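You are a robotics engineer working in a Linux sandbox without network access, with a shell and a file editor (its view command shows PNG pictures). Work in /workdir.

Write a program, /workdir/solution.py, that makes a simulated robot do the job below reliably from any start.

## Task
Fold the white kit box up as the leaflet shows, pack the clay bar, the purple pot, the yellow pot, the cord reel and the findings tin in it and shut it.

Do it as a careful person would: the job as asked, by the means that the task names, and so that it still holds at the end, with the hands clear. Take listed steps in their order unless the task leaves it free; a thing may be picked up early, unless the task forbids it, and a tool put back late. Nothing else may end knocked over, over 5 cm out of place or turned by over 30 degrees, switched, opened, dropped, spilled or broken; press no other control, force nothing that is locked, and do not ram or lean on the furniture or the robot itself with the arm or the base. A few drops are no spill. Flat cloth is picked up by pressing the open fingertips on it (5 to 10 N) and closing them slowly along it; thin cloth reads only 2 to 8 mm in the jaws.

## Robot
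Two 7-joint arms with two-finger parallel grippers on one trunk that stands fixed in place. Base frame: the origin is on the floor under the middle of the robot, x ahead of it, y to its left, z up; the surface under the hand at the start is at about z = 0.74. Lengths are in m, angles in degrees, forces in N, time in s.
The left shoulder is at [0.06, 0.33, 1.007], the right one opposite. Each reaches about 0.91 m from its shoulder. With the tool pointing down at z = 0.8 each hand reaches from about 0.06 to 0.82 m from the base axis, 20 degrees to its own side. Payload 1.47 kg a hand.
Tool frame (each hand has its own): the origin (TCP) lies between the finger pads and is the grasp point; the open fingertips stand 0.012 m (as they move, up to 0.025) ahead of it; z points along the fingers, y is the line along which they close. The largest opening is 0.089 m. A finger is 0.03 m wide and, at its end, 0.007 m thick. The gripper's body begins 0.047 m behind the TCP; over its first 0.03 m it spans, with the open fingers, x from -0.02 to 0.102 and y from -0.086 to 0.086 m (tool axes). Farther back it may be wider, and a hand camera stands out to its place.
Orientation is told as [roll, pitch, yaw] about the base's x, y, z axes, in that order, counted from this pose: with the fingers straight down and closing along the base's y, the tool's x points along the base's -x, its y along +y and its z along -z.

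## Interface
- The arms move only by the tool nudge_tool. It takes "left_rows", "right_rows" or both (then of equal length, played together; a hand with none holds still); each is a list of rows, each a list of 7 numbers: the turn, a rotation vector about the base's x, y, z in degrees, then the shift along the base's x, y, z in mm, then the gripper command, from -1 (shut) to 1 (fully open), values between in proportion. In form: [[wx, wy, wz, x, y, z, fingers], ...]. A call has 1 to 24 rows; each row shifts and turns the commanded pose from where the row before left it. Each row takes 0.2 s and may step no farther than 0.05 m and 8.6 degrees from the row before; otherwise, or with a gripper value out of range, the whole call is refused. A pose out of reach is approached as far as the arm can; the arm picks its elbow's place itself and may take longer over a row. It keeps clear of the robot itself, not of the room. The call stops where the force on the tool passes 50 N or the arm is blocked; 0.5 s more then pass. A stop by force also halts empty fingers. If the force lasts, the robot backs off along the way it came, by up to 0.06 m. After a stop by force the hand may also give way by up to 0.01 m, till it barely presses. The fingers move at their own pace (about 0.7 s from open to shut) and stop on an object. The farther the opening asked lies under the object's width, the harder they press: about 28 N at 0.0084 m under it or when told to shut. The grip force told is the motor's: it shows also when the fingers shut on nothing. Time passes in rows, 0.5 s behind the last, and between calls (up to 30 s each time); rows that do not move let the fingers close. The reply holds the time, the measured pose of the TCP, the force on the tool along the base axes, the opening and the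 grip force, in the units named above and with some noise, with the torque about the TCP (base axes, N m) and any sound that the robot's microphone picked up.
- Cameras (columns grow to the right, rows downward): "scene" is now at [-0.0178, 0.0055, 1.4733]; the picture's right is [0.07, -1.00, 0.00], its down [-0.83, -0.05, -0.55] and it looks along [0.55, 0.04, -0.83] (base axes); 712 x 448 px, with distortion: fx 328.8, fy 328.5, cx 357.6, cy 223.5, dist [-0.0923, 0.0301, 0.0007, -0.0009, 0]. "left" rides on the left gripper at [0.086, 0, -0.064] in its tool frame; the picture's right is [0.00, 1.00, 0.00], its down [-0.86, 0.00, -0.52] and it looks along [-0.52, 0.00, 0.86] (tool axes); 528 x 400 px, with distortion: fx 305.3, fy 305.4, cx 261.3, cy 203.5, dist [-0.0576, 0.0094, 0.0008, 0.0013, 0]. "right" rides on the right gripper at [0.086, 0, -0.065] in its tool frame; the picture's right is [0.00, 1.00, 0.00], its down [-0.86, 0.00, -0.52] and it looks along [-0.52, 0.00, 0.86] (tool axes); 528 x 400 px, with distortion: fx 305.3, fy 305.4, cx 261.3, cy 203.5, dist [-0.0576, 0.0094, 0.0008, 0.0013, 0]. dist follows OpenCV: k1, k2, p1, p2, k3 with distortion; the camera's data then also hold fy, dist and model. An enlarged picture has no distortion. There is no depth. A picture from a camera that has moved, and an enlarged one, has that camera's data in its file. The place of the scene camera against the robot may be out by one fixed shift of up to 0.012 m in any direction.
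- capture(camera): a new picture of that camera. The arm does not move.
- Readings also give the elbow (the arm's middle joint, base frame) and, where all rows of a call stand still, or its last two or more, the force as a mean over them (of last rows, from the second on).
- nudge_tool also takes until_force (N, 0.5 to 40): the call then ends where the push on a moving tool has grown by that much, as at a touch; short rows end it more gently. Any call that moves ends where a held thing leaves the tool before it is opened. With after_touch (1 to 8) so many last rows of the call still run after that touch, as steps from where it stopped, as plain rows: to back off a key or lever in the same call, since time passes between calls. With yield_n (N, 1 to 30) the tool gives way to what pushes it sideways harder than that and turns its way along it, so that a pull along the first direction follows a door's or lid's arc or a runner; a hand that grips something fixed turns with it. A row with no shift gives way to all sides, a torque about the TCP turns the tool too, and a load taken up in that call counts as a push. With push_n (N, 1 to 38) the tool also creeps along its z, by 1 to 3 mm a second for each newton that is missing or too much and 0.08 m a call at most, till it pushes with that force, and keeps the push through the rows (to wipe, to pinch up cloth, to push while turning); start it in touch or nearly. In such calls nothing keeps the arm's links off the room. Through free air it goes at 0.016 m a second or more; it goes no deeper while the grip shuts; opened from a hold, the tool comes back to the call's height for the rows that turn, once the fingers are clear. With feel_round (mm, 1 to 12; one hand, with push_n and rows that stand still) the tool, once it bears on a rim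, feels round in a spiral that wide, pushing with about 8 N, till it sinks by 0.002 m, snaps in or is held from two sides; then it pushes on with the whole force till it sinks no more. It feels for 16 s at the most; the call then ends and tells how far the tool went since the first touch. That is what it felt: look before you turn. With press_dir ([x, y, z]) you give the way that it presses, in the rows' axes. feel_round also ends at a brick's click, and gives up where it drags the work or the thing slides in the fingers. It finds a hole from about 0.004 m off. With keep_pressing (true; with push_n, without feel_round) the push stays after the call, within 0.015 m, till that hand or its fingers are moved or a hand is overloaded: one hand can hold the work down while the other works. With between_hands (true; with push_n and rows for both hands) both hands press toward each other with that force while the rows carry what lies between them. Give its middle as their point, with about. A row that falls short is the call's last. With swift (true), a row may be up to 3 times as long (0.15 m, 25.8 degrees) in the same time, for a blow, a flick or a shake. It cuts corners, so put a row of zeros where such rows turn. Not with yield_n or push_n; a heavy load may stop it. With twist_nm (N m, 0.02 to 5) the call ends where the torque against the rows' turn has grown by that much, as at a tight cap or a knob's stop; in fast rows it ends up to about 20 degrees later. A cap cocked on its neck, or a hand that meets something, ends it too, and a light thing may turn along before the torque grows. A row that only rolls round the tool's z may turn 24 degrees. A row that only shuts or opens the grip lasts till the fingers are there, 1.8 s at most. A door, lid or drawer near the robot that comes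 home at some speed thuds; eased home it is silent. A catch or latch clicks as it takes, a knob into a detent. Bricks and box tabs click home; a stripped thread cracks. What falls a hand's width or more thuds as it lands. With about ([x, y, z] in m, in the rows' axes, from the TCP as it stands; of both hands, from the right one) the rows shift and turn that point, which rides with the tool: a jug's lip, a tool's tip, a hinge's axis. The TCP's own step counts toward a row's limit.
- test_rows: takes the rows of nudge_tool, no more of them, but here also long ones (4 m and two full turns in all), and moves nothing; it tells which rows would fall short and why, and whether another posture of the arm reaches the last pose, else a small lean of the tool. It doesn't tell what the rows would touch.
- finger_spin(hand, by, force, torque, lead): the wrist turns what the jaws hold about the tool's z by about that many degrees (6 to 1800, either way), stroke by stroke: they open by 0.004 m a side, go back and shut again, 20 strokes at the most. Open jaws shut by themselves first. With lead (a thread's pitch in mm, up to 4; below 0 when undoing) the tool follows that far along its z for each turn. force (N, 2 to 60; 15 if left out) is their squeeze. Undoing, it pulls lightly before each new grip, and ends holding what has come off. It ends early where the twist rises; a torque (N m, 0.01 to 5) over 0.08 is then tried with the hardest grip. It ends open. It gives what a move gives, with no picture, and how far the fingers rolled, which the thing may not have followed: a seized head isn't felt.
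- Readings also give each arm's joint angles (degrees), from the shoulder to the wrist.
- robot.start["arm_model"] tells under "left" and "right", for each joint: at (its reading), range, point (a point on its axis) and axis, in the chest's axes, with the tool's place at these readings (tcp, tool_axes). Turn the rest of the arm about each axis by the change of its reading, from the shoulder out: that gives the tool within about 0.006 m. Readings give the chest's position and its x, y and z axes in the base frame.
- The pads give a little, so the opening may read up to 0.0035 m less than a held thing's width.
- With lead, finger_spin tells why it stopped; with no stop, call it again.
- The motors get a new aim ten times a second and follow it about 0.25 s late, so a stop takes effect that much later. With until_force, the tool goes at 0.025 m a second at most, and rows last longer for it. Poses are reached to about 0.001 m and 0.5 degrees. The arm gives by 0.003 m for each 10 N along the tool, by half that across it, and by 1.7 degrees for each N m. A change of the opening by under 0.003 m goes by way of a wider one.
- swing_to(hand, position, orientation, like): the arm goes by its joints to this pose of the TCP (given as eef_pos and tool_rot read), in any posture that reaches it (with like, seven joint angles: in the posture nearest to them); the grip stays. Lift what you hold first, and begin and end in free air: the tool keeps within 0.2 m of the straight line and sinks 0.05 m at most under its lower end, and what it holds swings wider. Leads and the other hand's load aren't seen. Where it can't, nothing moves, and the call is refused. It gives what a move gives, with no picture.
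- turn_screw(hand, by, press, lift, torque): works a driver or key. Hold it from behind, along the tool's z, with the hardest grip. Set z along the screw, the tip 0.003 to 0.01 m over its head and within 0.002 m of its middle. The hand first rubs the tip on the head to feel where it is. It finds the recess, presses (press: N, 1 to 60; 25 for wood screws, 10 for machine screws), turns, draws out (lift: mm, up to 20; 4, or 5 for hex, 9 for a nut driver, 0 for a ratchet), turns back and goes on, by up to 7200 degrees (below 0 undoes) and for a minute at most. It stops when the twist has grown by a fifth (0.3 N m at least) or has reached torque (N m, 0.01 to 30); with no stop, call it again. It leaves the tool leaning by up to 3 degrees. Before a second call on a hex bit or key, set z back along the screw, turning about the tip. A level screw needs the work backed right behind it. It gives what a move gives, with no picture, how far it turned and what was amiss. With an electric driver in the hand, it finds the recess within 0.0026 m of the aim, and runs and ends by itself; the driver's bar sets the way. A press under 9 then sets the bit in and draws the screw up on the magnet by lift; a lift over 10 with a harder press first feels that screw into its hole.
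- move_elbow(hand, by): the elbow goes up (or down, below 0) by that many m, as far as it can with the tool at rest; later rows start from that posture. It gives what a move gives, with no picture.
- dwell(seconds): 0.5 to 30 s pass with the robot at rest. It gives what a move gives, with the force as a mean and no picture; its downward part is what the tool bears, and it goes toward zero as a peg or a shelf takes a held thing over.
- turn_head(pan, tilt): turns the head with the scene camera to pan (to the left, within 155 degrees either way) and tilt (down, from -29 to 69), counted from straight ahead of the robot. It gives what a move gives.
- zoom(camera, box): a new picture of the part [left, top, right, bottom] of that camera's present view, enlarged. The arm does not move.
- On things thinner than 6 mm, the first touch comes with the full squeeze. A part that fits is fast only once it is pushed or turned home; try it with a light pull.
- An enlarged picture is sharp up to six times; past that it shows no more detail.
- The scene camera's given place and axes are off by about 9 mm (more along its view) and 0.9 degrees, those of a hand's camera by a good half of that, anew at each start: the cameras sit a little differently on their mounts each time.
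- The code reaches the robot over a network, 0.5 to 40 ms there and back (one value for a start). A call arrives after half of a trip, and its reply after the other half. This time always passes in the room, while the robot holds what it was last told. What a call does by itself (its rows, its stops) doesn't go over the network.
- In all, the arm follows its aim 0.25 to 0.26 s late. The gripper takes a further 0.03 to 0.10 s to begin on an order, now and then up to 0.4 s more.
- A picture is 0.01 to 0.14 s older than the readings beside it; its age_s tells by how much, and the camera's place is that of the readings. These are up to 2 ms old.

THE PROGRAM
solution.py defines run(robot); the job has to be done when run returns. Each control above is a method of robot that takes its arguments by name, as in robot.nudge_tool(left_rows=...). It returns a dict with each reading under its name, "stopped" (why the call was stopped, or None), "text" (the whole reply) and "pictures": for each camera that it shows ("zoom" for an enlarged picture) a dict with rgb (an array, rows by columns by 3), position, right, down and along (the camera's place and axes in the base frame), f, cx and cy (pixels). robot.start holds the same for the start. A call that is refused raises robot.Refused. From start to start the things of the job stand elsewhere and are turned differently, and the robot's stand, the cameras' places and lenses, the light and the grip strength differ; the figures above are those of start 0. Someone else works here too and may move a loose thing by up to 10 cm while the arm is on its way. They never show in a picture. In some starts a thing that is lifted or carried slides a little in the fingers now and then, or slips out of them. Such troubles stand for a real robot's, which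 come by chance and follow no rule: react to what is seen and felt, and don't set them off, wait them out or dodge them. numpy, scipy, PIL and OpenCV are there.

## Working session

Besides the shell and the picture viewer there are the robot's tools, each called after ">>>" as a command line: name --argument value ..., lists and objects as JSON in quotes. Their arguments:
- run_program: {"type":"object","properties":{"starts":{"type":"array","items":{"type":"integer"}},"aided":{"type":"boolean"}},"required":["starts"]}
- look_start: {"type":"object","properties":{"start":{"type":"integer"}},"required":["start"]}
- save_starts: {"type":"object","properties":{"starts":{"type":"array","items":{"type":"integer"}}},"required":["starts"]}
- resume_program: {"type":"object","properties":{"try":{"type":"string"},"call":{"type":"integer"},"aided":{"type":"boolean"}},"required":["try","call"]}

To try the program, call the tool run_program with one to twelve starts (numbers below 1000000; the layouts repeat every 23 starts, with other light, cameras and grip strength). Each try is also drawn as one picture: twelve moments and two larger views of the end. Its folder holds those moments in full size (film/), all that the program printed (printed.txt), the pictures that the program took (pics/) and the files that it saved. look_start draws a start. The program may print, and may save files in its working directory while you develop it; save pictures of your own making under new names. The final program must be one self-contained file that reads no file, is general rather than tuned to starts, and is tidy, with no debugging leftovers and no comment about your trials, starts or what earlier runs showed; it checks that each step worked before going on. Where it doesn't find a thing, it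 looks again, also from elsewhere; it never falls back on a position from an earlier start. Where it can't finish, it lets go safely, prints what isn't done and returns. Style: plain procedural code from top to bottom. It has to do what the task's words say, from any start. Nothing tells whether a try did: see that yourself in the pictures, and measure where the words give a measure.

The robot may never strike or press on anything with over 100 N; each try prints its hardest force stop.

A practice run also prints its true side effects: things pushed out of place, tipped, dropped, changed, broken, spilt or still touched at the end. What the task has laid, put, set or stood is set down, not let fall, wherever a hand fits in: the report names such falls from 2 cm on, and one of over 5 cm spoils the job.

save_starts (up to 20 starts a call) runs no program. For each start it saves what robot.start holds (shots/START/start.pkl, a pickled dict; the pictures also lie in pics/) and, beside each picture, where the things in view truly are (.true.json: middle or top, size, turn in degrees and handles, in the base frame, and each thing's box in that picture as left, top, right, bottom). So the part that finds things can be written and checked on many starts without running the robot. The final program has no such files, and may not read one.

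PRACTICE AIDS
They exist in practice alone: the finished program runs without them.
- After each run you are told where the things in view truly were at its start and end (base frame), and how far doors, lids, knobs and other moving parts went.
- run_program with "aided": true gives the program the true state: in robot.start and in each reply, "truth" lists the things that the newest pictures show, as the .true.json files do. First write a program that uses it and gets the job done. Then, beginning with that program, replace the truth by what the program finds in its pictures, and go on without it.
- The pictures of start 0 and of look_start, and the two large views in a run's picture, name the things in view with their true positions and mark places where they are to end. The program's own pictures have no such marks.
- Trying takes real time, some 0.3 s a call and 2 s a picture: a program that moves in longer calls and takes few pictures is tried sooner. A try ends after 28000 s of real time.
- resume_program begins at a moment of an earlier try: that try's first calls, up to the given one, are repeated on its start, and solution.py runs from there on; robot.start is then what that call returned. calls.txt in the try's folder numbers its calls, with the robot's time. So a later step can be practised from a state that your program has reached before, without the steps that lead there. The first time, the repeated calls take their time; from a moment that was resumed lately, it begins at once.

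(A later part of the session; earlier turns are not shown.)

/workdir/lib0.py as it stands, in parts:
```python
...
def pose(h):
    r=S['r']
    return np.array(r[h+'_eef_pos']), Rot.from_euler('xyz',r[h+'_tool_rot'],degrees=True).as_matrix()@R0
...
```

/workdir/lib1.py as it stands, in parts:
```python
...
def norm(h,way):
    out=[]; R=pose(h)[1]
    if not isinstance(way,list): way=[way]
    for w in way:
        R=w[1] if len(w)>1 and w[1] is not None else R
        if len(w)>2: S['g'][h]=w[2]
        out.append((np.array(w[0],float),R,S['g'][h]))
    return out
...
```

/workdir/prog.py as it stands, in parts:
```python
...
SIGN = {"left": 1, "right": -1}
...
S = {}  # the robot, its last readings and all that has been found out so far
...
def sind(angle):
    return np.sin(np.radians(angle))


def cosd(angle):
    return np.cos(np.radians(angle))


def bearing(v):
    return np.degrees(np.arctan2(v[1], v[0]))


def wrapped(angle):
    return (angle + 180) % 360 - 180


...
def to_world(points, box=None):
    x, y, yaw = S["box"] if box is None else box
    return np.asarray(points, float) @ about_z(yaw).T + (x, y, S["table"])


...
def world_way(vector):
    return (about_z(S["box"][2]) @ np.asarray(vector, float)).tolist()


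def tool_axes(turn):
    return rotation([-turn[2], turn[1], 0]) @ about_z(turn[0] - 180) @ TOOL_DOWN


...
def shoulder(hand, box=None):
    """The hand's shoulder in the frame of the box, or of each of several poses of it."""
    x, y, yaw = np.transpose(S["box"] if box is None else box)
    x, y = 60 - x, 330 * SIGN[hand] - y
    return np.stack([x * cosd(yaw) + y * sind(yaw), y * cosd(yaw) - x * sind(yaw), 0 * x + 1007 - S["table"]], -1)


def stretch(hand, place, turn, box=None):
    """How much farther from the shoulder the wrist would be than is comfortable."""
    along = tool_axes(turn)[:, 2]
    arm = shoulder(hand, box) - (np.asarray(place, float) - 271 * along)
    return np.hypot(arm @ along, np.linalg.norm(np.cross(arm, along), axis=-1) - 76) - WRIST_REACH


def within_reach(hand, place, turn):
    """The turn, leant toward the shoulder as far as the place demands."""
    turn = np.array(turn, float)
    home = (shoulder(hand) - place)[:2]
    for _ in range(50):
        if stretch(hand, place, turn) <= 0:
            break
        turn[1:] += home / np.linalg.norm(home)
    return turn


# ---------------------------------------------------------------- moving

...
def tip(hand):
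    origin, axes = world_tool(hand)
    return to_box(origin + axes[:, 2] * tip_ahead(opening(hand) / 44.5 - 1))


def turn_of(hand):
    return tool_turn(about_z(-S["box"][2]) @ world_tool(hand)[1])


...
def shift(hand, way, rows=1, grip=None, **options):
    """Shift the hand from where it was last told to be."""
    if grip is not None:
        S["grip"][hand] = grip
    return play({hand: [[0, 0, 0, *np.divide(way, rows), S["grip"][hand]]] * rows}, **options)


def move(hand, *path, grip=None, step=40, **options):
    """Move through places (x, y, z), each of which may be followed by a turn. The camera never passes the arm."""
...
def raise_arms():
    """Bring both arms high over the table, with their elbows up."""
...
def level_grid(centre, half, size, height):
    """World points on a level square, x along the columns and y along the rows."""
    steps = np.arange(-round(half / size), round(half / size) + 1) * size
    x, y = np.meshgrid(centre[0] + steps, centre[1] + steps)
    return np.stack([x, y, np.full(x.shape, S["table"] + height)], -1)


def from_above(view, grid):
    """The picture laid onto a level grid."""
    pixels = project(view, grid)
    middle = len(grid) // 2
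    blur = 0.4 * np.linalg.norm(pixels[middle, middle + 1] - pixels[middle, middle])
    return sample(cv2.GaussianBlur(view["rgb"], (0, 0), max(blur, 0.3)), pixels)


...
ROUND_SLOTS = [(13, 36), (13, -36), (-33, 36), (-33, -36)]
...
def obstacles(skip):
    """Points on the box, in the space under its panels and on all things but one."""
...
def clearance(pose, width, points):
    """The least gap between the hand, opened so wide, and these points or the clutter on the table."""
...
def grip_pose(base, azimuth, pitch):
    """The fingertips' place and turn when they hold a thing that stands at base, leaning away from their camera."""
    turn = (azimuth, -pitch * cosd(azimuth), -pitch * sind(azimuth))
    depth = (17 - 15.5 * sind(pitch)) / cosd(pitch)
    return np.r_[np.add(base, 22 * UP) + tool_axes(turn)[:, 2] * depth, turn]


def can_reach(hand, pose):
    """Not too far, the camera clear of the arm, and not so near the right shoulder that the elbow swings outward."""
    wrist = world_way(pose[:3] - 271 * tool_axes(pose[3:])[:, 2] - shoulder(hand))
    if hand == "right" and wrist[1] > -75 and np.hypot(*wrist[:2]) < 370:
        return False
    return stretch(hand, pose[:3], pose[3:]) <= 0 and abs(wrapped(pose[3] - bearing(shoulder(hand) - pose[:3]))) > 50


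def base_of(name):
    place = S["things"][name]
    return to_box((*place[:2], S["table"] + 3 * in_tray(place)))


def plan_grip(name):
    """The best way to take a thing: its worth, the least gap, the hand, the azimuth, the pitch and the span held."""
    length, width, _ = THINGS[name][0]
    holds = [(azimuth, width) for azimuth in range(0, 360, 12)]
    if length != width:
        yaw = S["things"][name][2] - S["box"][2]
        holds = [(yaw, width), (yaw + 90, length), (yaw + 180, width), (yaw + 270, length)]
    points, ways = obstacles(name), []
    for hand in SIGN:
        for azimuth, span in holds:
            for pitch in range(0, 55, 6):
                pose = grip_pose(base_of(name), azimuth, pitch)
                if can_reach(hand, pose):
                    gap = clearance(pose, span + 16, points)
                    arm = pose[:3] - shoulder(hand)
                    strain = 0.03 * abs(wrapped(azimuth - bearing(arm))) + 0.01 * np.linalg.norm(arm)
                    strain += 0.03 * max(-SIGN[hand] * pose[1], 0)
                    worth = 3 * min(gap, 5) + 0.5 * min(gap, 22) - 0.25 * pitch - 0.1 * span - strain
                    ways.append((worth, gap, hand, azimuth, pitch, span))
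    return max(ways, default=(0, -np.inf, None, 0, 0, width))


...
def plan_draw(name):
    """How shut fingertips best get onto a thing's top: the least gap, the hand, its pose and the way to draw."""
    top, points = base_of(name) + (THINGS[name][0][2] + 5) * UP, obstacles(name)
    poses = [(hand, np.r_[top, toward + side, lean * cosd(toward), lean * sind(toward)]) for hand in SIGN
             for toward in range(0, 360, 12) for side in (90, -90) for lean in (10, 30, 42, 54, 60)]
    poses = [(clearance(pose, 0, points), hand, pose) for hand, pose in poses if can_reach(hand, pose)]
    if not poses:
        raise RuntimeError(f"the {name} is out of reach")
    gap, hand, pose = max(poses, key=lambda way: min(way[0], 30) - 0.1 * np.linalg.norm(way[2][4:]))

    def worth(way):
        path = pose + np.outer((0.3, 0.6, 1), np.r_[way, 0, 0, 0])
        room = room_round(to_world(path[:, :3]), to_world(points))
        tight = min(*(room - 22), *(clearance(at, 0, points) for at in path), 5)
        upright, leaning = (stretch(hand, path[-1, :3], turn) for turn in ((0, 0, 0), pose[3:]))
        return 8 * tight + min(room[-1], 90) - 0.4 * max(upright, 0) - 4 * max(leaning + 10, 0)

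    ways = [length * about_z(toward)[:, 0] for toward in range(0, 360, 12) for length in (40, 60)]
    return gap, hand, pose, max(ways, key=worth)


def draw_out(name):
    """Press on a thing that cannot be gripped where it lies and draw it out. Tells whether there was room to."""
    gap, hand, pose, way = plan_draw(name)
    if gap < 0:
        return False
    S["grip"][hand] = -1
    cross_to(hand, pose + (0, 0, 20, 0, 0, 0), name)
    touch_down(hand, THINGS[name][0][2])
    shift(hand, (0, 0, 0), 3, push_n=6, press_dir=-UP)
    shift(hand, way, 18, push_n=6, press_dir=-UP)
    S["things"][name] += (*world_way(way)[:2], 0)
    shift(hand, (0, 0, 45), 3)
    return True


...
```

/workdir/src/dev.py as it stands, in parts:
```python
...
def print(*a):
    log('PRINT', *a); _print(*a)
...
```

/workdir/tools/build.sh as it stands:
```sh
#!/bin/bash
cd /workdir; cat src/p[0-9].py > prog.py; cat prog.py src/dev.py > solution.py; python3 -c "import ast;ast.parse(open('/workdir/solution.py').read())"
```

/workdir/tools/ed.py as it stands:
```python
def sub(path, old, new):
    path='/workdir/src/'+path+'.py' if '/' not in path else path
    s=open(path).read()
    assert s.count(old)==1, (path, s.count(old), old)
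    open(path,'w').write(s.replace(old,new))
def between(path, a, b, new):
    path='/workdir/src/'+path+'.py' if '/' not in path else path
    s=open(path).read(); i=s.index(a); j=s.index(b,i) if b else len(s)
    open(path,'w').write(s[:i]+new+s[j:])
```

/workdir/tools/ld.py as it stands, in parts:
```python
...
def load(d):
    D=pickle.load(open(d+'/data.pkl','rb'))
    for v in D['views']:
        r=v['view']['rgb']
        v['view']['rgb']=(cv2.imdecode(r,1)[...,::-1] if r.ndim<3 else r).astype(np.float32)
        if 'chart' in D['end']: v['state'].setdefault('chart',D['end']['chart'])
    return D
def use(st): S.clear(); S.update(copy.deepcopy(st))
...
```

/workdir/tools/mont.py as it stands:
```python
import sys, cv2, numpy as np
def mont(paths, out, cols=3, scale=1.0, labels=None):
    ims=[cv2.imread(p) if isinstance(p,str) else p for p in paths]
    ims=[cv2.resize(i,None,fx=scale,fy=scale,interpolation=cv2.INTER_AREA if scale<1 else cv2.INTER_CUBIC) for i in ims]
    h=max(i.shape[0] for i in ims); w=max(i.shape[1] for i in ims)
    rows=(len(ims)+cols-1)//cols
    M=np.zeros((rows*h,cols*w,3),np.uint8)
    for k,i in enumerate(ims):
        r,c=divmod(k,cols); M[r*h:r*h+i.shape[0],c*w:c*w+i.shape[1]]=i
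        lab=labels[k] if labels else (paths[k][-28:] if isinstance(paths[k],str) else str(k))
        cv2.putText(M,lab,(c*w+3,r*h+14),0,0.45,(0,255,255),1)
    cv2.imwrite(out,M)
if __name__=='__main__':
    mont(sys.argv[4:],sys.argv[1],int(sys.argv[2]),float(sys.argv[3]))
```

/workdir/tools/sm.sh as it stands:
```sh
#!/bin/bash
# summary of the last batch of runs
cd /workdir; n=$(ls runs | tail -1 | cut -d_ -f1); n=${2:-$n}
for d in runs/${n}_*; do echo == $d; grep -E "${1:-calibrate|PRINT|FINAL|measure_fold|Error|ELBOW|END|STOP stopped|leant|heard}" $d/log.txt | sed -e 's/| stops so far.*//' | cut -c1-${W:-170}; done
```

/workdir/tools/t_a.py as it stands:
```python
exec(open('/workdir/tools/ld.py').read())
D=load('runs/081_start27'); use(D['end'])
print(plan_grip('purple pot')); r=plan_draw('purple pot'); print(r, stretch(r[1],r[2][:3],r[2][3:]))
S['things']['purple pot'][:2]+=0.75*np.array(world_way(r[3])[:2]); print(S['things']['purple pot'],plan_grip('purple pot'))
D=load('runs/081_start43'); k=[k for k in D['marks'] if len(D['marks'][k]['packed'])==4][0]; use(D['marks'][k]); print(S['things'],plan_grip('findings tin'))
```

```bash
cd /workdir && python3 - <<'EOF'
exec(open('tools/ed.py').read())
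sub('p7','''    if hand == "right" and wrist[1] > -75 and np.hypot(*wrist[:2]) < 370:
        return False
''','''    if hand == "right" and np.hypot(*wrist[:2]) < (370 if to_world(pose[:3])[1] > -390 else 220):
        return False
''')
sub('p7','''    gap, hand, pose = max(poses, key=lambda way: min(way[0], 30) - 0.1 * np.linalg.norm(way[2][4:]))
''','''    gap, hand, pose = max(poses, key=lambda way: min(way[0], 30) - 0.1 * np.linalg.norm(way[2][4:])
                          - 0.2 * max(stretch(way[1], top, way[2][3:]), -15))
''')
EOF
tools/build.sh; python3 tools/t_a.py; cat > tools/t_b.py <<'EOF'
exec(open('/workdir/tools/ld.py').read())
D=load('runs/081_start43'); k=[k for k in D['marks'] if len(D['marks'][k]['packed'])==4][0]; use(D['marks'][k])
n='findings tin'; pts=obstacles(n)
for hand in SIGN:
  for az in range(0,360,24):
    print(hand,az,[round(clearance(grip_pose(base_of(n),az,p),60,pts)) if can_reach(hand,grip_pose(base_of(n),az,p)) else None for p in range(0,43,6)])
EOF
python3 tools/t_b.py | head -15
```

```text
(0, -inf, None, 0, 0, 39)
(np.float64(55.935249899080915), 'left', array([514.1,  68.3,  30. , 246. , -49.3,  22. ]), array([-58.7,  12.5,   0. ])) -6.207438465089581
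[869.4 192.2   0. ] (np.float64(4.337548188407876), np.float64(67.08062449892944), 'left', 348, 36, 39)
{'clay bar': array([458.2,  49.4,  92.8]), 'purple pot': array([417.1,  84.1,   0. ]), 'yellow pot': array([422.2,  12.4,   0. ]), 'cord reel': array([367.5,  81.9,   0. ]), 'findings tin': array([ 326.8, -259.8,    0. ])} (np.float64(3.8598809608846913), np.float64(18.88888888888889), 'left', 288, 0, 44)
left 0 [12, 18, 25, 30, 34, 36, 37, 42]
left 24 [24, 26, 27, 28, 30, 32, 33, 35]
left 48 [17, 22, 23, 23, None, None, None, None]
left 72 [None, None, None, None, None, None, None, None]
left 96 [None, None, None, None, None, None, None, None]
left 120 [None, None, None, None, None, None, None, None]
left 144 [None, None, None, None, None, None, None, None]
left 168 [36, 38, 32, 24, None, None, None, None]
left 192 [26, 28, 25, 15, 14, 9, 7, 2]
left 216 [20, 17, 15, 14, 10, 5, 3, -2]
left 240 [14, 10, 12, 8, 10, 12, 10, 11]
left 264 [14, 16, 17, 18, 21, 22, 22, 22]
left 288 [19, 20, 21, 23, 25, 26, 27, 27]
left 312 [2, 13, 26, 28, 30, 32, 33, 35]
left 336 [1, 12, 25, 37, 43, 44, 46, 47]
```

>>> run_program --starts '[50,32,45,41]' --aided true

```text
start 50: the program ran to its end; ended at 755 s after 376 calls; force stops 0; side effects: none; picture: runs/082_start50/film.png
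truly, at the start (base frame, m): white kit box middle [0.555, 0.126, 0.741], turned -45.0 degrees; clay bar middle [0.833, 0.087, 0.751], turned -25.0 degrees; white kit box inside top [0.557, 0.127, 0.743], turned -45.0 degrees; purple pot middle [0.915, 0.189, 0.752], turned -100.0 degrees; yellow pot middle [0.677, -0.09, 0.752], turned 167.0 degrees; cord reel middle [0.598, -0.106, 0.752], turned -123.0 degrees; findings tin middle [0.625, -0.238, 0.75], turned 172.0 degrees; white kit box inner wall middle [0.444, 0.016, 0.741], turned to 0.0 degrees (shut 90.0, open 0.0); white kit box right front ear middle [0.562, -0.027, 0.741], turned to -0.0 degrees (shut 90.0, open 0.0); white kit box left side middle [0.475, 0.207, 0.741], turned to 0.0 degrees (shut 90.0, open 0.0); white kit box left front ear middle [0.403, 0.135, 0.741], turned to -0.0 degrees (shut 90.0, open 0.0); white kit box wall top middle [0.463, 0.035, 0.741], turned to -0.0 degrees (shut 90.0, open 0.0); white kit box front wall middle [0.483, 0.055, 0.741], turned to -0.0 degrees (shut 90.0, open 0.0); white kit box left back ear middle [0.547, 0.277, 0.741], turned to 0.0 degrees (shut 90.0, open 0.0); white kit box back wall middle [0.627, 0.197, 0.741], turned to -0.0 degrees (shut 90.0, open 0.0); white kit box right side middle [0.635, 0.045, 0.741], turned to 0.0 degrees (shut 90.0, open 0.0)
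truly, at the end (base frame, m): white kit box middle [0.407, 0.049, 0.741], turned -78.0 degrees; clay bar middle [0.456, 0.063, 0.754], turned -78.0 degrees; white kit box inside top [0.408, 0.049, 0.743], turned -78.0 degrees; purple pot middle [0.928, 0.182, 0.752], turned -121.0 degrees; yellow pot middle [0.677, -0.09, 0.752], turned 167.0 degrees; cord reel middle [0.598, -0.106, 0.752], turned -123.0 degrees; findings tin middle [0.625, -0.238, 0.75], turned 172.0 degrees; white kit box left lid wing middle [0.553, 0.164, 0.827], turned to 96.3 degrees (shut 90.0, open 0.0); white kit box lid flap middle [0.631, 0.097, 0.87], turned to 70.6 degrees (shut 90.0, open 0.0); white kit box lid middle [0.579, 0.085, 0.81], turned to -0.5 degrees (shut 90.0, open 0.0); white kit box left back ear middle [0.467, 0.125, 0.766], turned to 87.0 degrees (shut 90.0, open 0.0); white kit box left side middle [0.388, 0.136, 0.766], turned to 89.1 degrees (shut 90.0, open 0.0); white kit box right lid wing middle [0.588, 0.001, 0.827], turned to 91.0 degrees (shut 90.0, open 0.0); white kit box back wall middle [0.501, 0.069, 0.756], turned to 35.0 degrees (shut 90.0, open 0.0); white kit box right side middle [0.425, -0.039, 0.766], turned to 89.0 degrees (shut 90.0, open 0.0)
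truly, parts that move: white kit box inner wall turns from 90 (shut) to 0 (open) degrees: 0 at the start, 0 to 110.5 on the way, 91.5 at the end; white kit box right front ear turns from 90 (shut) to 0 (open) degrees: -0 at the start, -0 to 160.8 on the way, 89.6 at the end; white kit box left side turns from 90 (shut) to 0 (open) degrees: 0 at the start, 0 to 127.2 on the way, 89.1 at the end; white kit box left front ear turns from 90 (shut) to 0 (open) degrees: -0 at the start, -0 to 163.1 on the way, 89.6 at the end; white kit box wall top turns from 90 (shut) to 0 (open) degrees: -0 at the start, -0 to 89.3 on the way, 87.6 at the end; white kit box front wall turns from 90 (shut) to 0 (open) degrees: -0 at the start, -0.1 to 90.6 on the way, 89.4 at the end; white kit box left back ear turns from 90 (shut) to 0 (open) degrees: 0 at the start, 0 to 162.1 on the way, 87 at the end; white kit box back wall turns from 90 (shut) to 0 (open) degrees: -0 at the start, -0.4 to 35 on the way, 35 at the end
Trouble in pack: the purple pot is out of reach
Trouble in pack: the purple pot is out of reach
Trouble in pack: the purple pot is out of reach
Trouble in pack: the purple pot is out of reach
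Trouble in pack: the purple pot is out of reach
Not done: pack the purple pot, pack the yellow pot, pack the cord reel, pack the findings tin, shut the lid.

start 32: the program ran to its end; ended at 909 s after 419 calls; force stops 0; side effects: none; picture: runs/082_start32/film.png
truly, at the start (base frame, m): white kit box middle [0.583, 0.093, 0.741], turned -25.0 degrees; clay bar middle [0.729, -0.109, 0.751], turned 162.0 degrees; white kit box inside top [0.584, 0.094, 0.743], turned -25.0 degrees; purple pot middle [0.824, 0.213, 0.752], turned 65.0 degrees; yellow pot middle [0.782, 0.054, 0.752], turned 51.0 degrees; cord reel middle [0.581, -0.285, 0.752], turned 38.0 degrees; findings tin middle [0.608, -0.172, 0.75], turned 53.0 degrees; white kit box left side middle [0.48, 0.14, 0.741], turned to 0.0 degrees (shut 90.0, open 0.0); white kit box left front ear middle [0.437, 0.047, 0.741], turned to -0.0 degrees (shut 90.0, open 0.0); white kit box left back ear middle [0.522, 0.232, 0.741], turned to 0.0 degrees (shut 90.0, open 0.0); white kit box front wall middle [0.541, 0.001, 0.741], turned to -0.0 degrees (shut 90.0, open 0.0); white kit box wall top middle [0.529, -0.025, 0.741], turned to -0.0 degrees (shut 90.0, open 0.0); white kit box back wall middle [0.625, 0.184, 0.741], turned to -0.0 degrees (shut 90.0, open 0.0); white kit box inner wall middle [0.517, -0.05, 0.741], turned to -0.0 degrees (shut 90.0, open 0.0); white kit box left lid wing middle [0.573, 0.318, 0.741], turned to 0.0 degrees (shut 90.0, open 0.0); white kit box right side middle [0.686, 0.045, 0.741], turned to 0.0 degrees (shut 90.0, open 0.0)
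truly, at the end (base frame, m): white kit box middle [0.411, -0.011, 0.741], turned -81.0 degrees; white kit box inside top [0.412, -0.011, 0.743], turned -81.0 degrees; yellow pot middle [0.43, -0.044, 0.755], turned 86.0 degrees; white kit box left side middle [0.397, 0.077, 0.766], turned to 89.7 degrees (shut 90.0, open 0.0); white kit box left lid wing middle [0.402, 0.071, 0.768], turned to 94.3 degrees (shut 90.0, open 0.0); white kit box left back ear middle [0.473, 0.061, 0.766], turned to 89.5 degrees (shut 90.0, open 0.0); white kit box right side middle [0.425, -0.099, 0.766], turned to 89.7 degrees (shut 90.0, open 0.0); white kit box right lid wing middle [0.429, -0.094, 0.768], turned to 91.0 degrees (shut 90.0, open 0.0); white kit box left front ear middle [0.329, 0.036, 0.766], turned to 89.6 degrees (shut 90.0, open 0.0); white kit box lid middle [0.418, -0.01, 0.787], turned to 95.0 degrees (shut 90.0, open 0.0); white kit box right back ear middle [0.493, -0.061, 0.766], turned to 89.5 degrees (shut 90.0, open 0.0); white kit box back wall middle [0.487, 0.001, 0.766], turned to 87.6 degrees (shut 90.0, open 0.0); white kit box wall top middle [0.338, -0.023, 0.791], turned to 87.1 degrees (shut 90.0, open 0.0); white kit box inner wall middle [0.342, -0.022, 0.767], turned to 92.1 degrees (shut 90.0, open 0.0); white kit box lid flap middle [0.346, -0.022, 0.764], turned to 84.7 degrees (shut 90.0, open 0.0); white kit box front wall middle [0.335, -0.023, 0.766], turned to 89.4 degrees (shut 90.0, open 0.0)
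truly, parts that move: white kit box left side turns from 90 (shut) to 0 (open) degrees: 0 at the start, 0 to 125.3 on the way, 89.7 at the end; white kit box left front ear turns from 90 (shut) to 0 (open) degrees: -0 at the start, -0 to 164.7 on the way, 89.6 at the end; white kit box left back ear turns from 90 (shut) to 0 (open) degrees: 0 at the start, 0 to 163.3 on the way, 89.5 at the end; white kit box front wall turns from 90 (shut) to 0 (open) degrees: -0 at the start, -0 to 90.6 on the way, 89.4 at the end; white kit box wall top turns from 90 (shut) to 0 (open) degrees: -0 at the start, -0 to 89.4 on the way, 87.1 at the end; white kit box back wall turns from 90 (shut) to 0 (open) degrees: -0 at the start, -0.3 to 90.5 on the way, 87.6 at the end; white kit box inner wall turns from 90 (shut) to 0 (open) degrees: -0 at the start, -0 to 110.4 on the way, 92.1 at the end; white kit box left lid wing turns from 90 (shut) to 0 (open) degrees: 0 at the start, 0 to 163.2 on the way, 94.3 at the end
The box is folded, packed and shut.

start 45: the program ran to its end; ended at 1809 s after 854 calls; force stops 0; side effects: none; picture: runs/082_start45/film.png
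truly, at the start (base frame, m): white kit box middle [0.534, -0.288, 0.741], turned -80.0 degrees; clay bar middle [0.487, -0.502, 0.751], turned 112.0 degrees; white kit box inside top [0.535, -0.288, 0.743], turned -80.0 degrees; purple pot middle [0.569, -0.508, 0.752], turned -101.0 degrees; yellow pot middle [0.737, -0.496, 0.752], turned -105.0 degrees; cord reel middle [0.408, -0.516, 0.752], turned -180.0 degrees; findings tin middle [0.308, -0.424, 0.75], turned 94.0 degrees; white kit box right front ear middle [0.452, -0.417, 0.741], turned to -0.0 degrees (shut 90.0, open 0.0); white kit box inner wall middle [0.379, -0.314, 0.741], turned to 0.0 degrees (shut 90.0, open 0.0); white kit box wall top middle [0.406, -0.31, 0.741], turned to -0.0 degrees (shut 90.0, open 0.0); white kit box front wall middle [0.434, -0.305, 0.741], turned to -0.0 degrees (shut 90.0, open 0.0); white kit box left side middle [0.514, -0.176, 0.741], turned to 0.0 degrees (shut 90.0, open 0.0); white kit box left back ear middle [0.614, -0.159, 0.741], turned to 0.0 degrees (shut 90.0, open 0.0); leaflet middle [0.542, -0.665, 0.873], turned -179.0 degrees; white kit box right side middle [0.553, -0.4, 0.741], turned to 0.0 degrees (shut 90.0, open 0.0); white kit box left front ear middle [0.413, -0.193, 0.741], turned to -0.0 degrees (shut 90.0, open 0.0)
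truly, at the end (base frame, m): white kit box middle [0.42, -0.243, 0.741], turned -71.0 degrees; clay bar middle [0.467, -0.226, 0.754], turned 109.0 degrees; white kit box inside top [0.422, -0.242, 0.743], turned -71.0 degrees; purple pot middle [0.419, -0.205, 0.755], turned -149.0 degrees; yellow pot middle [0.443, -0.273, 0.755], turned -68.0 degrees; cord reel middle [0.537, -0.484, 0.752], turned -173.0 degrees; findings tin middle [0.308, -0.424, 0.75], turned 94.0 degrees; leaflet middle [0.542, -0.665, 0.873], turned -179.0 degrees; white kit box right lid wing middle [0.61, -0.266, 0.823], turned to 91.1 degrees (shut 90.0, open 0.0); white kit box right side middle [0.449, -0.327, 0.766], turned to 89.1 degrees (shut 90.0, open 0.0); white kit box right back ear middle [0.511, -0.277, 0.766], turned to 87.0 degrees (shut 90.0, open 0.0); white kit box right front ear middle [0.37, -0.324, 0.766], turned to 89.6 degrees (shut 90.0, open 0.0)
truly, parts that move: white kit box right front ear turns from 90 (shut) to 0 (open) degrees: -0 at the start, -0 to 159.9 on the way, 89.6 at the end; white kit box inner wall turns from 90 (shut) to 0 (open) degrees: 0 at the start, 0 to 110.8 on the way, 90.1 at the end; white kit box wall top turns from 90 (shut) to 0 (open) degrees: -0 at the start, -0 to 90.9 on the way, 89.1 at the end; white kit box front wall turns from 90 (shut) to 0 (open) degrees: -0 at the start, -0.1 to 90 on the way, 89.4 at the end; white kit box left side turns from 90 (shut) to 0 (open) degrees: 0 at the start, 0 to 125.4 on the way, 89.1 at the end; white kit box left back ear turns from 90 (shut) to 0 (open) degrees: 0 at the start, 0 to 164.4 on the way, 87.6 at the end; white kit box right side turns from 90 (shut) to 0 (open) degrees: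 0 at the start, 0 to 122.5 on the way, 89.1 at the end; white kit box left front ear turns from 90 (shut) to 0 (open) degrees: -0 at the start, -0 to 162.7 on the way, 89.6 at the end
Trouble in pack: the cord reel has moved
Trouble in pack: the cord reel does not go into the tray
Trouble in pack: the cord reel does not go into the tray
Trouble in pack: the cord reel does not go into the tray
Trouble in pack: the cord reel does not go into the tray
Not done: pack the cord reel, pack the findings tin, shut the lid.

start 41: the program ran to its end; ended at 1032 s after 481 calls; force stops 0; side effects: none; picture: runs/082_start41/film.png
truly, at the start (base frame, m): white kit box middle [0.546, 0.019, 0.741], turned -27.0 degrees; clay bar middle [0.749, -0.042, 0.751], turned -124.0 degrees; white kit box inside top [0.547, 0.02, 0.743], turned -27.0 degrees; purple pot middle [0.788, 0.085, 0.752], turned -102.0 degrees; yellow pot middle [0.863, 0.108, 0.752], turned -89.0 degrees; cord reel middle [0.844, -0.025, 0.752], turned 102.0 degrees; findings tin middle [0.694, -0.138, 0.75], turned 9.0 degrees; white kit box inner wall middle [0.476, -0.121, 0.741], turned to 0.0 degrees (shut 90.0, open 0.0); white kit box wall top middle [0.488, -0.097, 0.741], turned to -0.0 degrees (shut 90.0, open 0.0); white kit box front wall middle [0.501, -0.072, 0.741], turned to -0.0 degrees (shut 90.0, open 0.0); white kit box left front ear middle [0.399, -0.022, 0.741], turned to -0.0 degrees (shut 90.0, open 0.0); white kit box right front ear middle [0.602, -0.124, 0.741], turned to -0.0 degrees (shut 90.0, open 0.0); white kit box left side middle [0.445, 0.07, 0.741], turned to 0.0 degrees (shut 90.0, open 0.0); white kit box left back ear middle [0.49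, 0.16, 0.741], turned to 0.0 degrees (shut 90.0, open 0.0); white kit box right side middle [0.648, -0.033, 0.741], turned to 0.0 degrees (shut 90.0, open 0.0); white kit box left lid wing middle [0.544, 0.244, 0.741], turned to 0.0 degrees (shut 90.0, open 0.0)
truly, at the end (base frame, m): white kit box middle [0.416, -0.013, 0.741], turned -78.0 degrees; yellow pot middle [0.435, -0.044, 0.755], turned -67.0 degrees; white kit box left side middle [0.398, 0.074, 0.766], turned to 89.7 degrees (shut 90.0, open 0.0); white kit box left lid wing middle [0.404, 0.069, 0.768], turned to 93.3 degrees (shut 90.0, open 0.0); white kit box left back ear middle [0.476, 0.062, 0.766], turned to 89.5 degrees (shut 90.0, open 0.0); white kit box right side middle [0.435, -0.1, 0.766], turned to 89.7 degrees (shut 90.0, open 0.0); white kit box right lid wing middle [0.438, -0.094, 0.768], turned to 91.6 degrees (shut 90.0, open 0.0); white kit box left front ear middle [0.332, 0.03, 0.766], turned to 89.6 degrees (shut 90.0, open 0.0); white kit box lid middle [0.423, -0.012, 0.787], turned to 95.0 degrees (shut 90.0, open 0.0); white kit box back wall middle [0.492, 0.003, 0.766], turned to 87.6 degrees (shut 90.0, open 0.0); white kit box right back ear middle [0.501, -0.058, 0.766], turned to 89.5 degrees (shut 90.0, open 0.0); white kit box wall top middle [0.344, -0.028, 0.791], turned to 86.9 degrees (shut 90.0, open 0.0); white kit box lid flap middle [0.353, -0.026, 0.764], turned to 84.7 degrees (shut 90.0, open 0.0); white kit box inner wall middle [0.348, -0.027, 0.767], turned to 92.2 degrees (shut 90.0, open 0.0); white kit box front wall middle [0.341, -0.029, 0.766], turned to 89.4 degrees (shut 90.0, open 0.0)
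truly, parts that move: white kit box inner wall turns from 90 (shut) to 0 (open) degrees: 0 at the start, 0 to 110.4 on the way, 92.2 at the end; white kit box wall top turns from 90 (shut) to 0 (open) degrees: -0 at the start, -0 to 89.3 on the way, 86.9 at the end; white kit box front wall turns from 90 (shut) to 0 (open) degrees: -0 at the start, -0.1 to 90.6 on the way, 89.4 at the end; white kit box left front ear turns from 90 (shut) to 0 (open) degrees: -0 at the start, -0 to 164.1 on the way, 89.6 at the end; white kit box right front ear turns from 90 (shut) to 0 (open) degrees: -0 at the start, -0 to 159.4 on the way, 89.6 at the end; white kit box left side turns from 90 (shut) to 0 (open) degrees: 0 at the start, 0 to 125.8 on the way, 89.7 at the end; white kit box left back ear turns from 90 (shut) to 0 (open) degrees: 0 at the start, 0 to 162 on the way, 89.5 at the end; white kit box right side turns from 90 (shut) to 0 (open) degrees: 0 at the start, 0 to 126.7 on the way, 89.7 at the end
Trouble in pack: the cord reel has moved
The box is folded, packed and shut.
```

```bash
cd /workdir; W=170 tools/sm.sh 'PRINT Trouble.*moved|END|lid_gap|best_pose|plan_draw|leant'; grep -A14 -m1 'plan_draw' runs/082_start50/log.txt | grep -v 'spot\|fit_box' | cut -c1-170;  sed -n '/>> pack cord/,$p' runs/082_start45/log.txt | grep -v 'spot\|fit_box\|see_thing .* err' | cut -c1-150 | head -42
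```

```text
== runs/082_start32
 best_pose [588.9 92.7 65.1] -> [478.9 52.7 37.1] stuck []
 best_pose [488.5 46.4 34.4] -> [398.5 -3.6 6.4] stuck []
 lid_gap 0
END real 1994 elbow -382.5
== runs/082_start41
 best_pose [553.3 18.6 63.2] -> [473.3 28.6 27.2] stuck []
 best_pose [483.2 23.7 24.2] -> [403.2 -6.3 8.2] stuck []
PRINT Trouble in pack: the cord reel has moved
 lid_gap 0
END real 2257 elbow -345.5
== runs/082_start45
 best_pose [539.5 -293.6 9.3] -> [479.5 -223.6 65.3] stuck []
116 [216] fold_side/push_over/move: (l[2 5 26]) R[-45.2 -83.6 26.2] f[0.4 -1.9 1.7] RS122 ELBOW-366 J[-23.2, 20.0, 26.4] | the right wrist leant on something, up to 7 N
117 [225] fold_side/push_over/pause: L[-45.4 54.2 3.1] f[2.4 4.2 26.3] R[-45.3 -83.5 26.1] f[-0.1 -2.8 1.7] | the right wrist leant on something, up to 7 N
118 [227] fold_side/push_over/move: (l[4 6 24]) R[-45.4 -133.2 75.9] f[0.7 0.6 0.6] RS72 ELBOW-371 J[-24.2, 21.5, 26.5] | the right wrist leant on something, up to 7 N
 best_pose [483.5 -248.7 61.2] -> [413.5 -238.7 21.2] stuck []
PRINT Trouble in pack: the cord reel has moved
END real 3660 elbow -384.6
== runs/082_start50
 best_pose [560.7 125.6 45.2] -> [500.7 105.6 21.2] stuck []
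 best_pose [514.7 104.2 20. ] -> [394.7 54.2 8. ] stuck []
 plan_draw purple pot gap39 ('left', array([525.7, 30.7, 30. , 246. , -49.3, 22. ]), array([-54.8, 24.4, 0. ]))
END real 1633 elbow -399.7
 plan_draw purple pot gap39 ('left', array([525.7, 30.7, 30. , 246. , -49.3, 22. ]), array([-54.8, 24.4, 0. ]))
317 [659] draw_out/cross_to/move: L[513.2 38.1 63.7] f[-1.1 -0.1 1.3] 
318 [661] draw_out/cross_to/move: L[525.4 30. 47. ] f[-0.6 -0.2 0.1] 
319 [664] draw_out/touch_down/shift: L[525.3 31.4 31.1] f[-0.2 -0.4 0.4] STOP touch
320 [665] make_room/draw_out/shift: L[526.5 31. 30.7] f[-0.6 1. 4.6] 
321 [669] make_room/draw_out/shift: L[472.9 54.5 6.2] f[3. -1.3 4.7] 
322 [671] make_room/draw_out/shift: L[469.4 55.5 45.3] f[1.4 0.5 0.2] 
323 [672] count_packed/park/right_the_elbow: R[63.9 -372. 342.3] f[0.1 -0.5 0.1] 
324 [678] park/cross_to/move: L[199.5 209.2 325.6] f[-0.8 0.6 0.4] 
325 [679] park/cross_to/move: L[188. 215.2 339.7] f[0.4 -0.6 -0.5] 
326 [680] count_packed/park/right_the_elbow: L[188. 215.2 339.4] f[0.2 -0.6 0. ] 
 see_thing clay bar err[-0.5 -0. 0.4]
>> pack cord reel at call 367
 plan_grip cord reel gap14 ('right', 312, 0, 40)
 plan_grip cord reel gap14 ('right', 312, 0, 40)
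370 [793] pick_up/cross_to/move: R[-101.9 -253.9 56.2] f[0.2 -0.5 -0.1] w56 ELBOW-357 J[-9.7, 1.3, -18.4] 
371 [794] pack/pick_up/pause: 
373 [795] pack/pick_up/move: R[-100.7 -254.7 38.2] f[-0.8 -0.7 0.9] w56 ELBOW-358 J[-9.9, 4.5, -18.2] 
374 [797] pack/pick_up/shift: R[-97. -257. 7.1] f[0.4 -0.3 -0.4] w56 ELBOW-364 J[-10.5, 10.5, -16.7] 
375 [798] pack/pick_up/shift: R[-97. -257. 4.5] f[-0.2 -0.8 -0.4] w40 ELBOW-364 J[-10.5, 10.5, -16.8] 
376 [799] pack/pick_up/shift: R[-97.3 -256.8 24.3] f[-1.1 0.2 0. ] w40 ELBOW-359 J[-10.0, 7.0, -17.7] 
377 [804] set_down/cross_to/move: R[-65.9 -251.2 44.1] f[0.4 -0.8 -0.1] w40 ELBOW-356 J[-8.1, 6.5, -16.1] 
378 [808] stand_aside/set_down/shift: R[-66.1 -252.4 4.7] f[-0.2 -0. 0.7] w40 ELBOW-360 J[-9.1, 13.0, -14.7] STOP touch
379 [809] stand_aside/set_down/shift: R[-66. -252.6 4.7] f[0.7 -0.1 0.7] w40 ELBOW-360 J[-9.1, 13.0, -14.7] 
380 [810] stand_aside/set_down/shift: R[-65.2 -251.9 5.9] f[-0.2 0.3 -0.8] w49 ELBOW-360 J[-9.0, 13.1, -14.7] 
381 [811] stand_aside/set_down/shift: R[-66.1 -251.4 75.9] f[0.2 -0.6 0.1] w49 ELBOW-350 J[-7.9, 2.1, -16.5] 
382 [815] park/cross_to/move: R[21.6 -324.7 339.7] f[0. -0.9 -0.2] w49 ELBOW-363 J[-10.0, 11.9, -16.0] 
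 plan_grip cord reel gap22 ('right', 312, 0, 40)
 plan_grip cord reel gap22 ('right', 312, 0, 40)
386 [826] pick_up/cross_to/move: R[-73. -250.3 53.9] f[0.7 0.7 0. ] w56 ELBOW-355 J[-8.5, 4.5, -16.2] 
387 [827] pack/pick_up/pause: 
 see_thing cord reel unseen
PRINT Trouble in pack: the cord reel has moved
389 [829] recover/back_off/shift: L[295.6 471.6 342.6] f[-0.2 0.6 -0.1] 
390 [831] recover/back_off/shift: R[-72. -250.8 151.8] f[-0.3 -0.4 -0.2] w56 ELBOW-348 J[-8.6, -7.2, -15.9] 
391 [835] park/cross_to/move: R[21. -324.1 339.5] f[0.7 0.1 -0.2] w56 ELBOW-361 J[-9.8, 12.0, -16.4] 
 measure_fold back 33 fit0.16 true None
 see_thing cord reel unseen
 see_thing cord reel unseen
 plan_grip cord reel gap23 ('right', 300, 6, 40)
 plan_grip cord reel gap23 ('right', 300, 6, 40)
398 [848] pick_up/cross_to/move: R[20.8 -287.8 56.6] f[0.6 -0.4 -0.4] w56 ELBOW-353 J[-2.9, 16.7, -17.1] 
399 [848] pack/pick_up/pause: 
401 [849] pack/pick_up/move: R[24.2 -285.4 39.5] f[0.2 0.7 -0.2] w56 ELBOW-351 J[-3.3, 19.0, -16.1] 
402 [852] pack/pick_up/shift: R[23.5 -285.4 7.9] f[-0.5 0.8 -0.7] w56 ELBOW-356 J[-4.5, 23.3, -14.7] 
403 [853] pack/pick_up/shift: R[23.7 -285.5 5.5] f[0.3 -0.7 -0.1] w40 ELBOW-356 J[-4.5, 23.3, -14.7] 
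404 [854] pack/pick_up/shift: R[23.8 -286.1 26.1] f[0.4 0.3 0.9] w40 ELBOW-356 J[-3.8, 20.5, -15.7] 
405 [859] set_down/cross_to/move: R[34.4 -266.4 44.9] f[-0.5 -1. -0.1] w40 ELBOW-358 J[-6.9, 16.8, -10.8] 
406 [863] stand_aside/set_down/shift: R[35.6 -266.6 5.2] f[-0.8 -0.5 -1.2] w40 ELBOW-362 J[-8.1, 22.4, -9.2] STOP touch
407 [864] stand_aside/set_down/shift: R[35.5 -266.6 5.2] f[0.7 -1.6 0.5] w40 ELBOW-362 J[-8.1, 22.4, -9.2] 
408 [865] stand_aside/set_down/shift: R[35.5 -266.5 6.3] f[0.9 1.2 -1. ] w49 ELBOW-362 J[-8.1, 22.4, -9.2] 
409 [866] stand_aside/set_down/shift: R[34.6 -266. 75.4] f[-0.5 1.1 -0.8] w49 ELBOW-352 J[-6.6, 13.2, -11.2] 
410 [870] park/cross_to/move: R[19.4 -325. 340.3] f[-0.3 -0.1 -0.7] w49 ELBOW-366 J[-12.7, 11.4, -13.0] 
 plan_grip cord reel gap34 ('right', 324, 0, 40)
```

```bash
cd /workdir && cat prog.py > solution.py && cat >> solution.py <<'EOF'

def run(robot):
    global WRIST_REACH, play
    S.update(robot=robot, now=robot.start, table=740.0, box=np.zeros(3), grip={"left": 1, "right": 1}, clicks=0)
    raise_arms()
    WRIST_REACH=900
    for hand,b,p,roll in (('left',-10,54,0),('left',-10,60,0),('right',5,30,0),('right',5,0,0),('left',-10,42,0),('right',5,42,25)):
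        sh=shoulder(hand); turn=(b-roll,-p*cosd(b-roll),-p*sind(b-roll))
        def at(r): return np.r_[sh[:2]+r*np.array([cosd(b),sind(b)]),160]
        r=500
        while stretch(hand,at(r),turn)+900<615: r+=1
        move(hand,(*at(r),*turn))
        rep=robot.test_rows(**{hand+'_rows':[[0,0,0,2*cosd(b),2*sind(b),0,-1]]*20})
        print(hand,b,p,roll,r,rep['text'][:170])
        try: shift(hand,(30*cosd(b),30*sind(b),0),6)
        except RuntimeError: pass
        print('  reached',round(stretch(hand,tip(hand),turn_of(hand))+900,1),S['now'][hand+'_joint angles'])
        move(hand,(545,300*SIGN[hand],340,0,0,0))
EOF
```

```text
(no output)
```

>>> run_program --starts '[12]' --aided true

```text
start 12: the program crashed; ended at 31 s after 13 calls; force stops 1, the hardest at 50 N; side effects: none; picture: runs/083_start12/film.png
truly, at the start (base frame, m): white kit box middle [0.521, 0.164, 0.741], turned -45.0 degrees; clay bar middle [0.721, 0.064, 0.751], turned -132.0 degrees; white kit box inside top [0.522, 0.165, 0.743], turned -45.0 degrees; purple pot middle [0.836, 0.215, 0.752], turned -30.0 degrees; yellow pot middle [0.787, 0.11, 0.752], turned 72.0 degrees; cord reel middle [0.537, -0.142, 0.752], turned -89.0 degrees; findings tin middle [0.592, -0.03, 0.75], turned 28.0 degrees; white kit box left side middle [0.441, 0.245, 0.741], turned to 0.0 degrees (shut 90.0, open 0.0); white kit box left front ear middle [0.368, 0.173, 0.741], turned to -0.0 degrees (shut 90.0, open 0.0); white kit box front wall middle [0.449, 0.093, 0.741], turned to -0.0 degrees (shut 90.0, open 0.0); white kit box wall top middle [0.429, 0.073, 0.741], turned to -0.0 degrees (shut 90.0, open 0.0); white kit box left back ear middle [0.513, 0.315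, 0.741], turned to 0.0 degrees (shut 90.0, open 0.0); white kit box inner wall middle [0.409, 0.054, 0.741], turned to 0.0 degrees (shut 90.0, open 0.0); white kit box back wall middle [0.593, 0.235, 0.741], turned to -0.0 degrees (shut 90.0, open 0.0); white kit box right front ear middle [0.527, 0.011, 0.741], turned to -0.0 degrees (shut 90.0, open 0.0); white kit box right side middle [0.601, 0.083, 0.741], turned to 0.0 degrees (shut 90.0, open 0.0)
truly, at the end (base frame, m): white kit box middle [0.521, 0.164, 0.741], turned -45.0 degrees; clay bar middle [0.721, 0.064, 0.751], turned -132.0 degrees; white kit box inside top [0.522, 0.165, 0.743], turned -45.0 degrees; purple pot middle [0.836, 0.215, 0.752], turned -30.0 degrees; yellow pot middle [0.787, 0.11, 0.752], turned 72.0 degrees; cord reel middle [0.537, -0.142, 0.752], turned -89.0 degrees; findings tin middle [0.592, -0.03, 0.75], turned 28.0 degrees; leaflet middle [0.895, -0.049, 0.873], turned -131.0 degrees; white kit box left back ear middle [0.513, 0.315, 0.741], turned to 0.0 degrees (shut 90.0, open 0.0); white kit box back wall middle [0.593, 0.235, 0.741], turned to -0.0 degrees (shut 90.0, open 0.0); white kit box left lid wing middle [0.591, 0.378, 0.741], turned to 0.0 degrees (shut 90.0, open 0.0); white kit box lid middle [0.661, 0.302, 0.741], turned to 0.0 degrees (shut 90.0, open 0.0); white kit box left side middle [0.441, 0.245, 0.741], turned to 0.0 degrees (shut 90.0, open 0.0); white kit box lid flap middle [0.726, 0.366, 0.741], turned to 0.0 degrees (shut 90.0, open 0.0); white kit box right back ear middle [0.672, 0.154, 0.741], turned to 0.0 degrees (shut 90.0, open 0.0); white kit box right lid wing middle [0.736, 0.231, 0.741], turned to 0.0 degrees (shut 90.0, open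 0.0)
truly, parts that move: white kit box left side turns from 90 (shut) to 0 (open) degrees: 0 at the start, 0 to 0 on the way, 0 at the end; white kit box left front ear turns from 90 (shut) to 0 (open) degrees: -0 at the start, -0 to -0 on the way, -0 at the end; white kit box front wall turns from 90 (shut) to 0 (open) degrees: -0 at the start, -0 to -0 on the way, -0 at the end; white kit box wall top turns from 90 (shut) to 0 (open) degrees: -0 at the start, -0 to -0 on the way, -0 at the end; white kit box left back ear turns from 90 (shut) to 0 (open) degrees: 0 at the start, 0 to 0 on the way, 0 at the end; white kit box inner wall turns from 90 (shut) to 0 (open) degrees: 0 at the start, 0 to 0 on the way, 0 at the end; white kit box back wall turns from 90 (shut) to 0 (open) degrees: -0 at the start, -0 to -0 on the way, -0 at the end; white kit box right front ear turns from 90 (shut) to 0 (open) degrees: -0 at the start, -0 to -0 on the way, -0 at the end
left -10 54 0 879 left hand would fall short: row 20 (row 20: the arm is stretched; short by 0.004 m and 0.0 degrees; no clear posture reaches the last pose from here)
  reached 644.9 [9.0, 74.1, 3.0, 35.0, -5.9, 17.3, 3.3]
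left -10 60 0 887 left hand would fall short: row 20 (row 20: the arm is stretched; short by 0.004 m and 0.0 degrees; no clear posture reaches the last pose from here)
  reached 642.5 [8.9, 74.3, 1.9, 38.9, -5.1, 6.9, 3.2]
Traceback (most recent call last):
  File "solution.py", line 1650, in run
    move(hand,(*at(r),*turn))
    ~~~~^^^^^^^^^^^^^^^^^^^^^
  File "solution.py", line 189, in move
    return play({hand: rows}, **options)
  File "solution.py", line 150, in play
    raise RuntimeError(reply["stopped"])
RuntimeError: stopped in row 13 (right hand): the force on the tool passed its limit at 50 N (the readings are from after the stop); the commanded pose is now the measured one
```

```bash
cd /workdir && python3 - <<'EOF'
exec(open('tools/ed.py').read())
between('p1','''    for _ in range(50):
        if stretch''','''    return turn


# ---------------------------------------------------------------- moving''','''    for _ in range(80):
        if stretch(hand, place, turn) <= 0 or np.linalg.norm(turn[1:]) > 47:
            break
        turn[1:] += home / np.linalg.norm(home)
''')
between('p7','''    wrist = world_way(pose[:3] - 271''','def base_of','''    lean, wrist = np.linalg.norm(pose[4:]), pose[:3] - 271 * tool_axes(pose[3:])[:, 2]
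    if hand == "right" and np.linalg.norm((wrist - shoulder(hand))[:2]) < min(245 + 8 * lean, 370):
        return False
    camera_clear = abs(wrapped(pose[3] - bearing(shoulder(hand) - pose[:3]))) > 50
    return camera_clear and stretch(hand, pose[:3], pose[3:]) <= (13 if lean > 47 else 0)


''')
sub('p7','''                    strain += 0.03 * max(-SIGN[hand] * pose[1], 0)
''','''                    strain += 0.03 * max(-SIGN[hand] * pose[1], 0) + max(stretch(hand, pose[:3], pose[3:]), 0)
                    strain += 0.3 * max(370 - np.linalg.norm(arm[:2]), 0)
''')
sub('p7','for lean in (10, 30, 42, 54, 60)]','for lean in (10, 22, 32, 42)]')
sub('p7','''    if gap < 0:
        return False''','''    if gap < -6:
        return False''')
EOF
tools/build.sh; cat > tools/t_a.py <<'EOF'
exec(open('/workdir/tools/ld.py').read())
for r in ('081_start27','081_start43','081_start30','082_start45','082_start41','082_start32'):
    D=load('runs/'+r); k=[k for k in D['marks'] if D['marks'][k]['folds']['back']>20][0]; use(D['marks'][k]); print(r,S['box'])
    for n in S['things']: g=plan_grip(n); print('  ',n,S['things'][n][:2],round(g[1]),g[2],round(g[3]),g[4],g[5])
    print('   slots',[[can_reach(h,grip_pose((*s,3),0,p)) for s in ROUND_SLOTS].count(True) for h in SIGN for p in (0,12,24,36)])
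EOF
python3 tools/t_a.py
```

```text
081_start27 [410.5  63.7   6.3]
   clay bar [832.1  85.9] 54 left 327 30 28
   purple pot [914.1 187.7] 37 left 336 54 39
   yellow pot [676.3 -89.5] 27 right 12 0 39
   cord reel [ 596.9 -106.1] 30 right 12 0 40
   findings tin [ 623.9 -237.3] 34 right 336 0 44
   slots [4, 4, 4, 4, 4, 4, 4, 4]
081_start43 [405.3  48.4   3.1]
   clay bar [ 681.2 -176.8] 21 right 64 0 28
   purple pot [ 759.2 -172. ] 27 right 12 6 39
   yellow pot [ 857.8 -264.2] -14 right 312 48 39
   cord reel [ 453.4 -164.8] 34 right 24 0 40
   findings tin [ 326.8 -259.8] 19 left 288 0 44
   slots [4, 4, 4, 4, 4, 4, 4, 3]
081_start30 [411.8  45.9   5.6]
   clay bar [ 554.6 -165.4] 40 right 52 0 28
   purple pot [ 855.4 -303.8] -16 right 0 24 39
   yellow pot [ 827.6 -189.4] 23 right 12 24 39
   cord reel [729.6 -75.8] 32 right 12 6 40
   findings tin [ 318.4 -145.6] 42 left 288 0 44
   slots [4, 4, 4, 4, 4, 4, 4, 3]
082_start45 [ 418.8 -243.4   19.3]
   clay bar [ 486.3 -502.6] 24 right 273 12 28
   purple pot [ 568.3 -509.4] 21 right 36 0 39
   yellow pot [ 736.3 -497.4] 21 right 324 0 39
   cord reel [ 407.1 -517.2] 14 right 312 0 40
   findings tin [ 307.5 -424.6] -18 left 216 54 44
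   slots [2, 3, 4, 4, 4, 0, 0, 0]
082_start41 [414.5 -13.4  11.3]
   clay bar [747.6 -43.2] 17 right 46 18 28
   purple pot [799.4  68.6] 25 left 348 24 39
   yellow pot [862.6 105.4] 12 left 336 36 39
   cord reel [843.2 -27.4] 11 right 12 42 40
   findings tin [ 691.4 -139.2] 22 right 348 0 44
   slots [4, 4, 4, 4, 4, 4, 3, 1]
082_start32 [407.5 -10.5  10. ]
   clay bar [ 727.8 -110.4] 25 right 330 6 28
   purple pot [822.6 211.6] 36 left 336 18 39
   yellow pot [781.8  52.6] 44 left 324 18 39
   cord reel [ 579.6 -285.2] 44 right 0 0 40
   findings tin [ 605.6 -172.4] 32 right 12 0 44
   slots [4, 4, 4, 4, 4, 4, 3, 1]
```

```bash
cd /workdir && cat > tools/t_b.py <<'EOF'
exec(open('/workdir/tools/ld.py').read())
D=load('runs/082_start45'); k=[k for k in D['marks'] if len(D['marks'][k]['packed'])==3][0]; use(D['marks'][k])
n='findings tin'; pts=obstacles(n)
for hand in ['right']:
  for az in range(0,360,45):
    print(hand,az,[round(clearance(grip_pose(base_of(n),az,p),60,pts)) if can_reach(hand,grip_pose(base_of(n),az,p)) else None for p in range(0,43,6)])
ch=S['chart']
vs=[v for v in D['views'] if v['n']<=52 and v['view']['camera']=='scene' and abs(v['view']['focus'][0])<400]; v=vs[-1]
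grid=level_grid(S['chart']['corner']+560,560,4,0)
im=from_above(v['view'],grid).astype(np.uint8)[...,::-1].copy()
o=im.copy(); o[ch['open']<0]=(o[ch['open']<0]*0.5+(0,0,120)).astype(np.uint8); o[ch['room']==0]=(255,0,0); o[abs(ch['ledge'])<5]=(0,255,0)
a=np.concatenate([im,o],1); a=cv2.resize(a,None,fx=1.6,fy=1.6,interpolation=cv2.INTER_NEAREST)
cv2.imwrite('view/a.png',a)
EOF
python3 tools/t_b.py; ls runs/082_start45/film
```

```text
right 0 [-40, None, None, None, None, None, None, None]
right 45 [-36, None, None, None, None, None, None, None]
right 90 [None, None, None, None, None, None, -49, -50]
right 135 [None, None, None, None, None, None, None, None]
right 180 [None, None, None, None, None, None, None, None]
right 225 [-36, None, None, None, None, None, None, None]
right 270 [-50, None, None, None, None, None, None, None]
right 315 [-49, None, None, None, None, None, None, None]
00_0s.png
01_41s.png
02_102s.png
03_165s.png
04_253s.png
05_401s.png
06_621s.png
07_772s.png
08_933s.png
09_1151s.png
10_1580s.png
11_1809s.png
```

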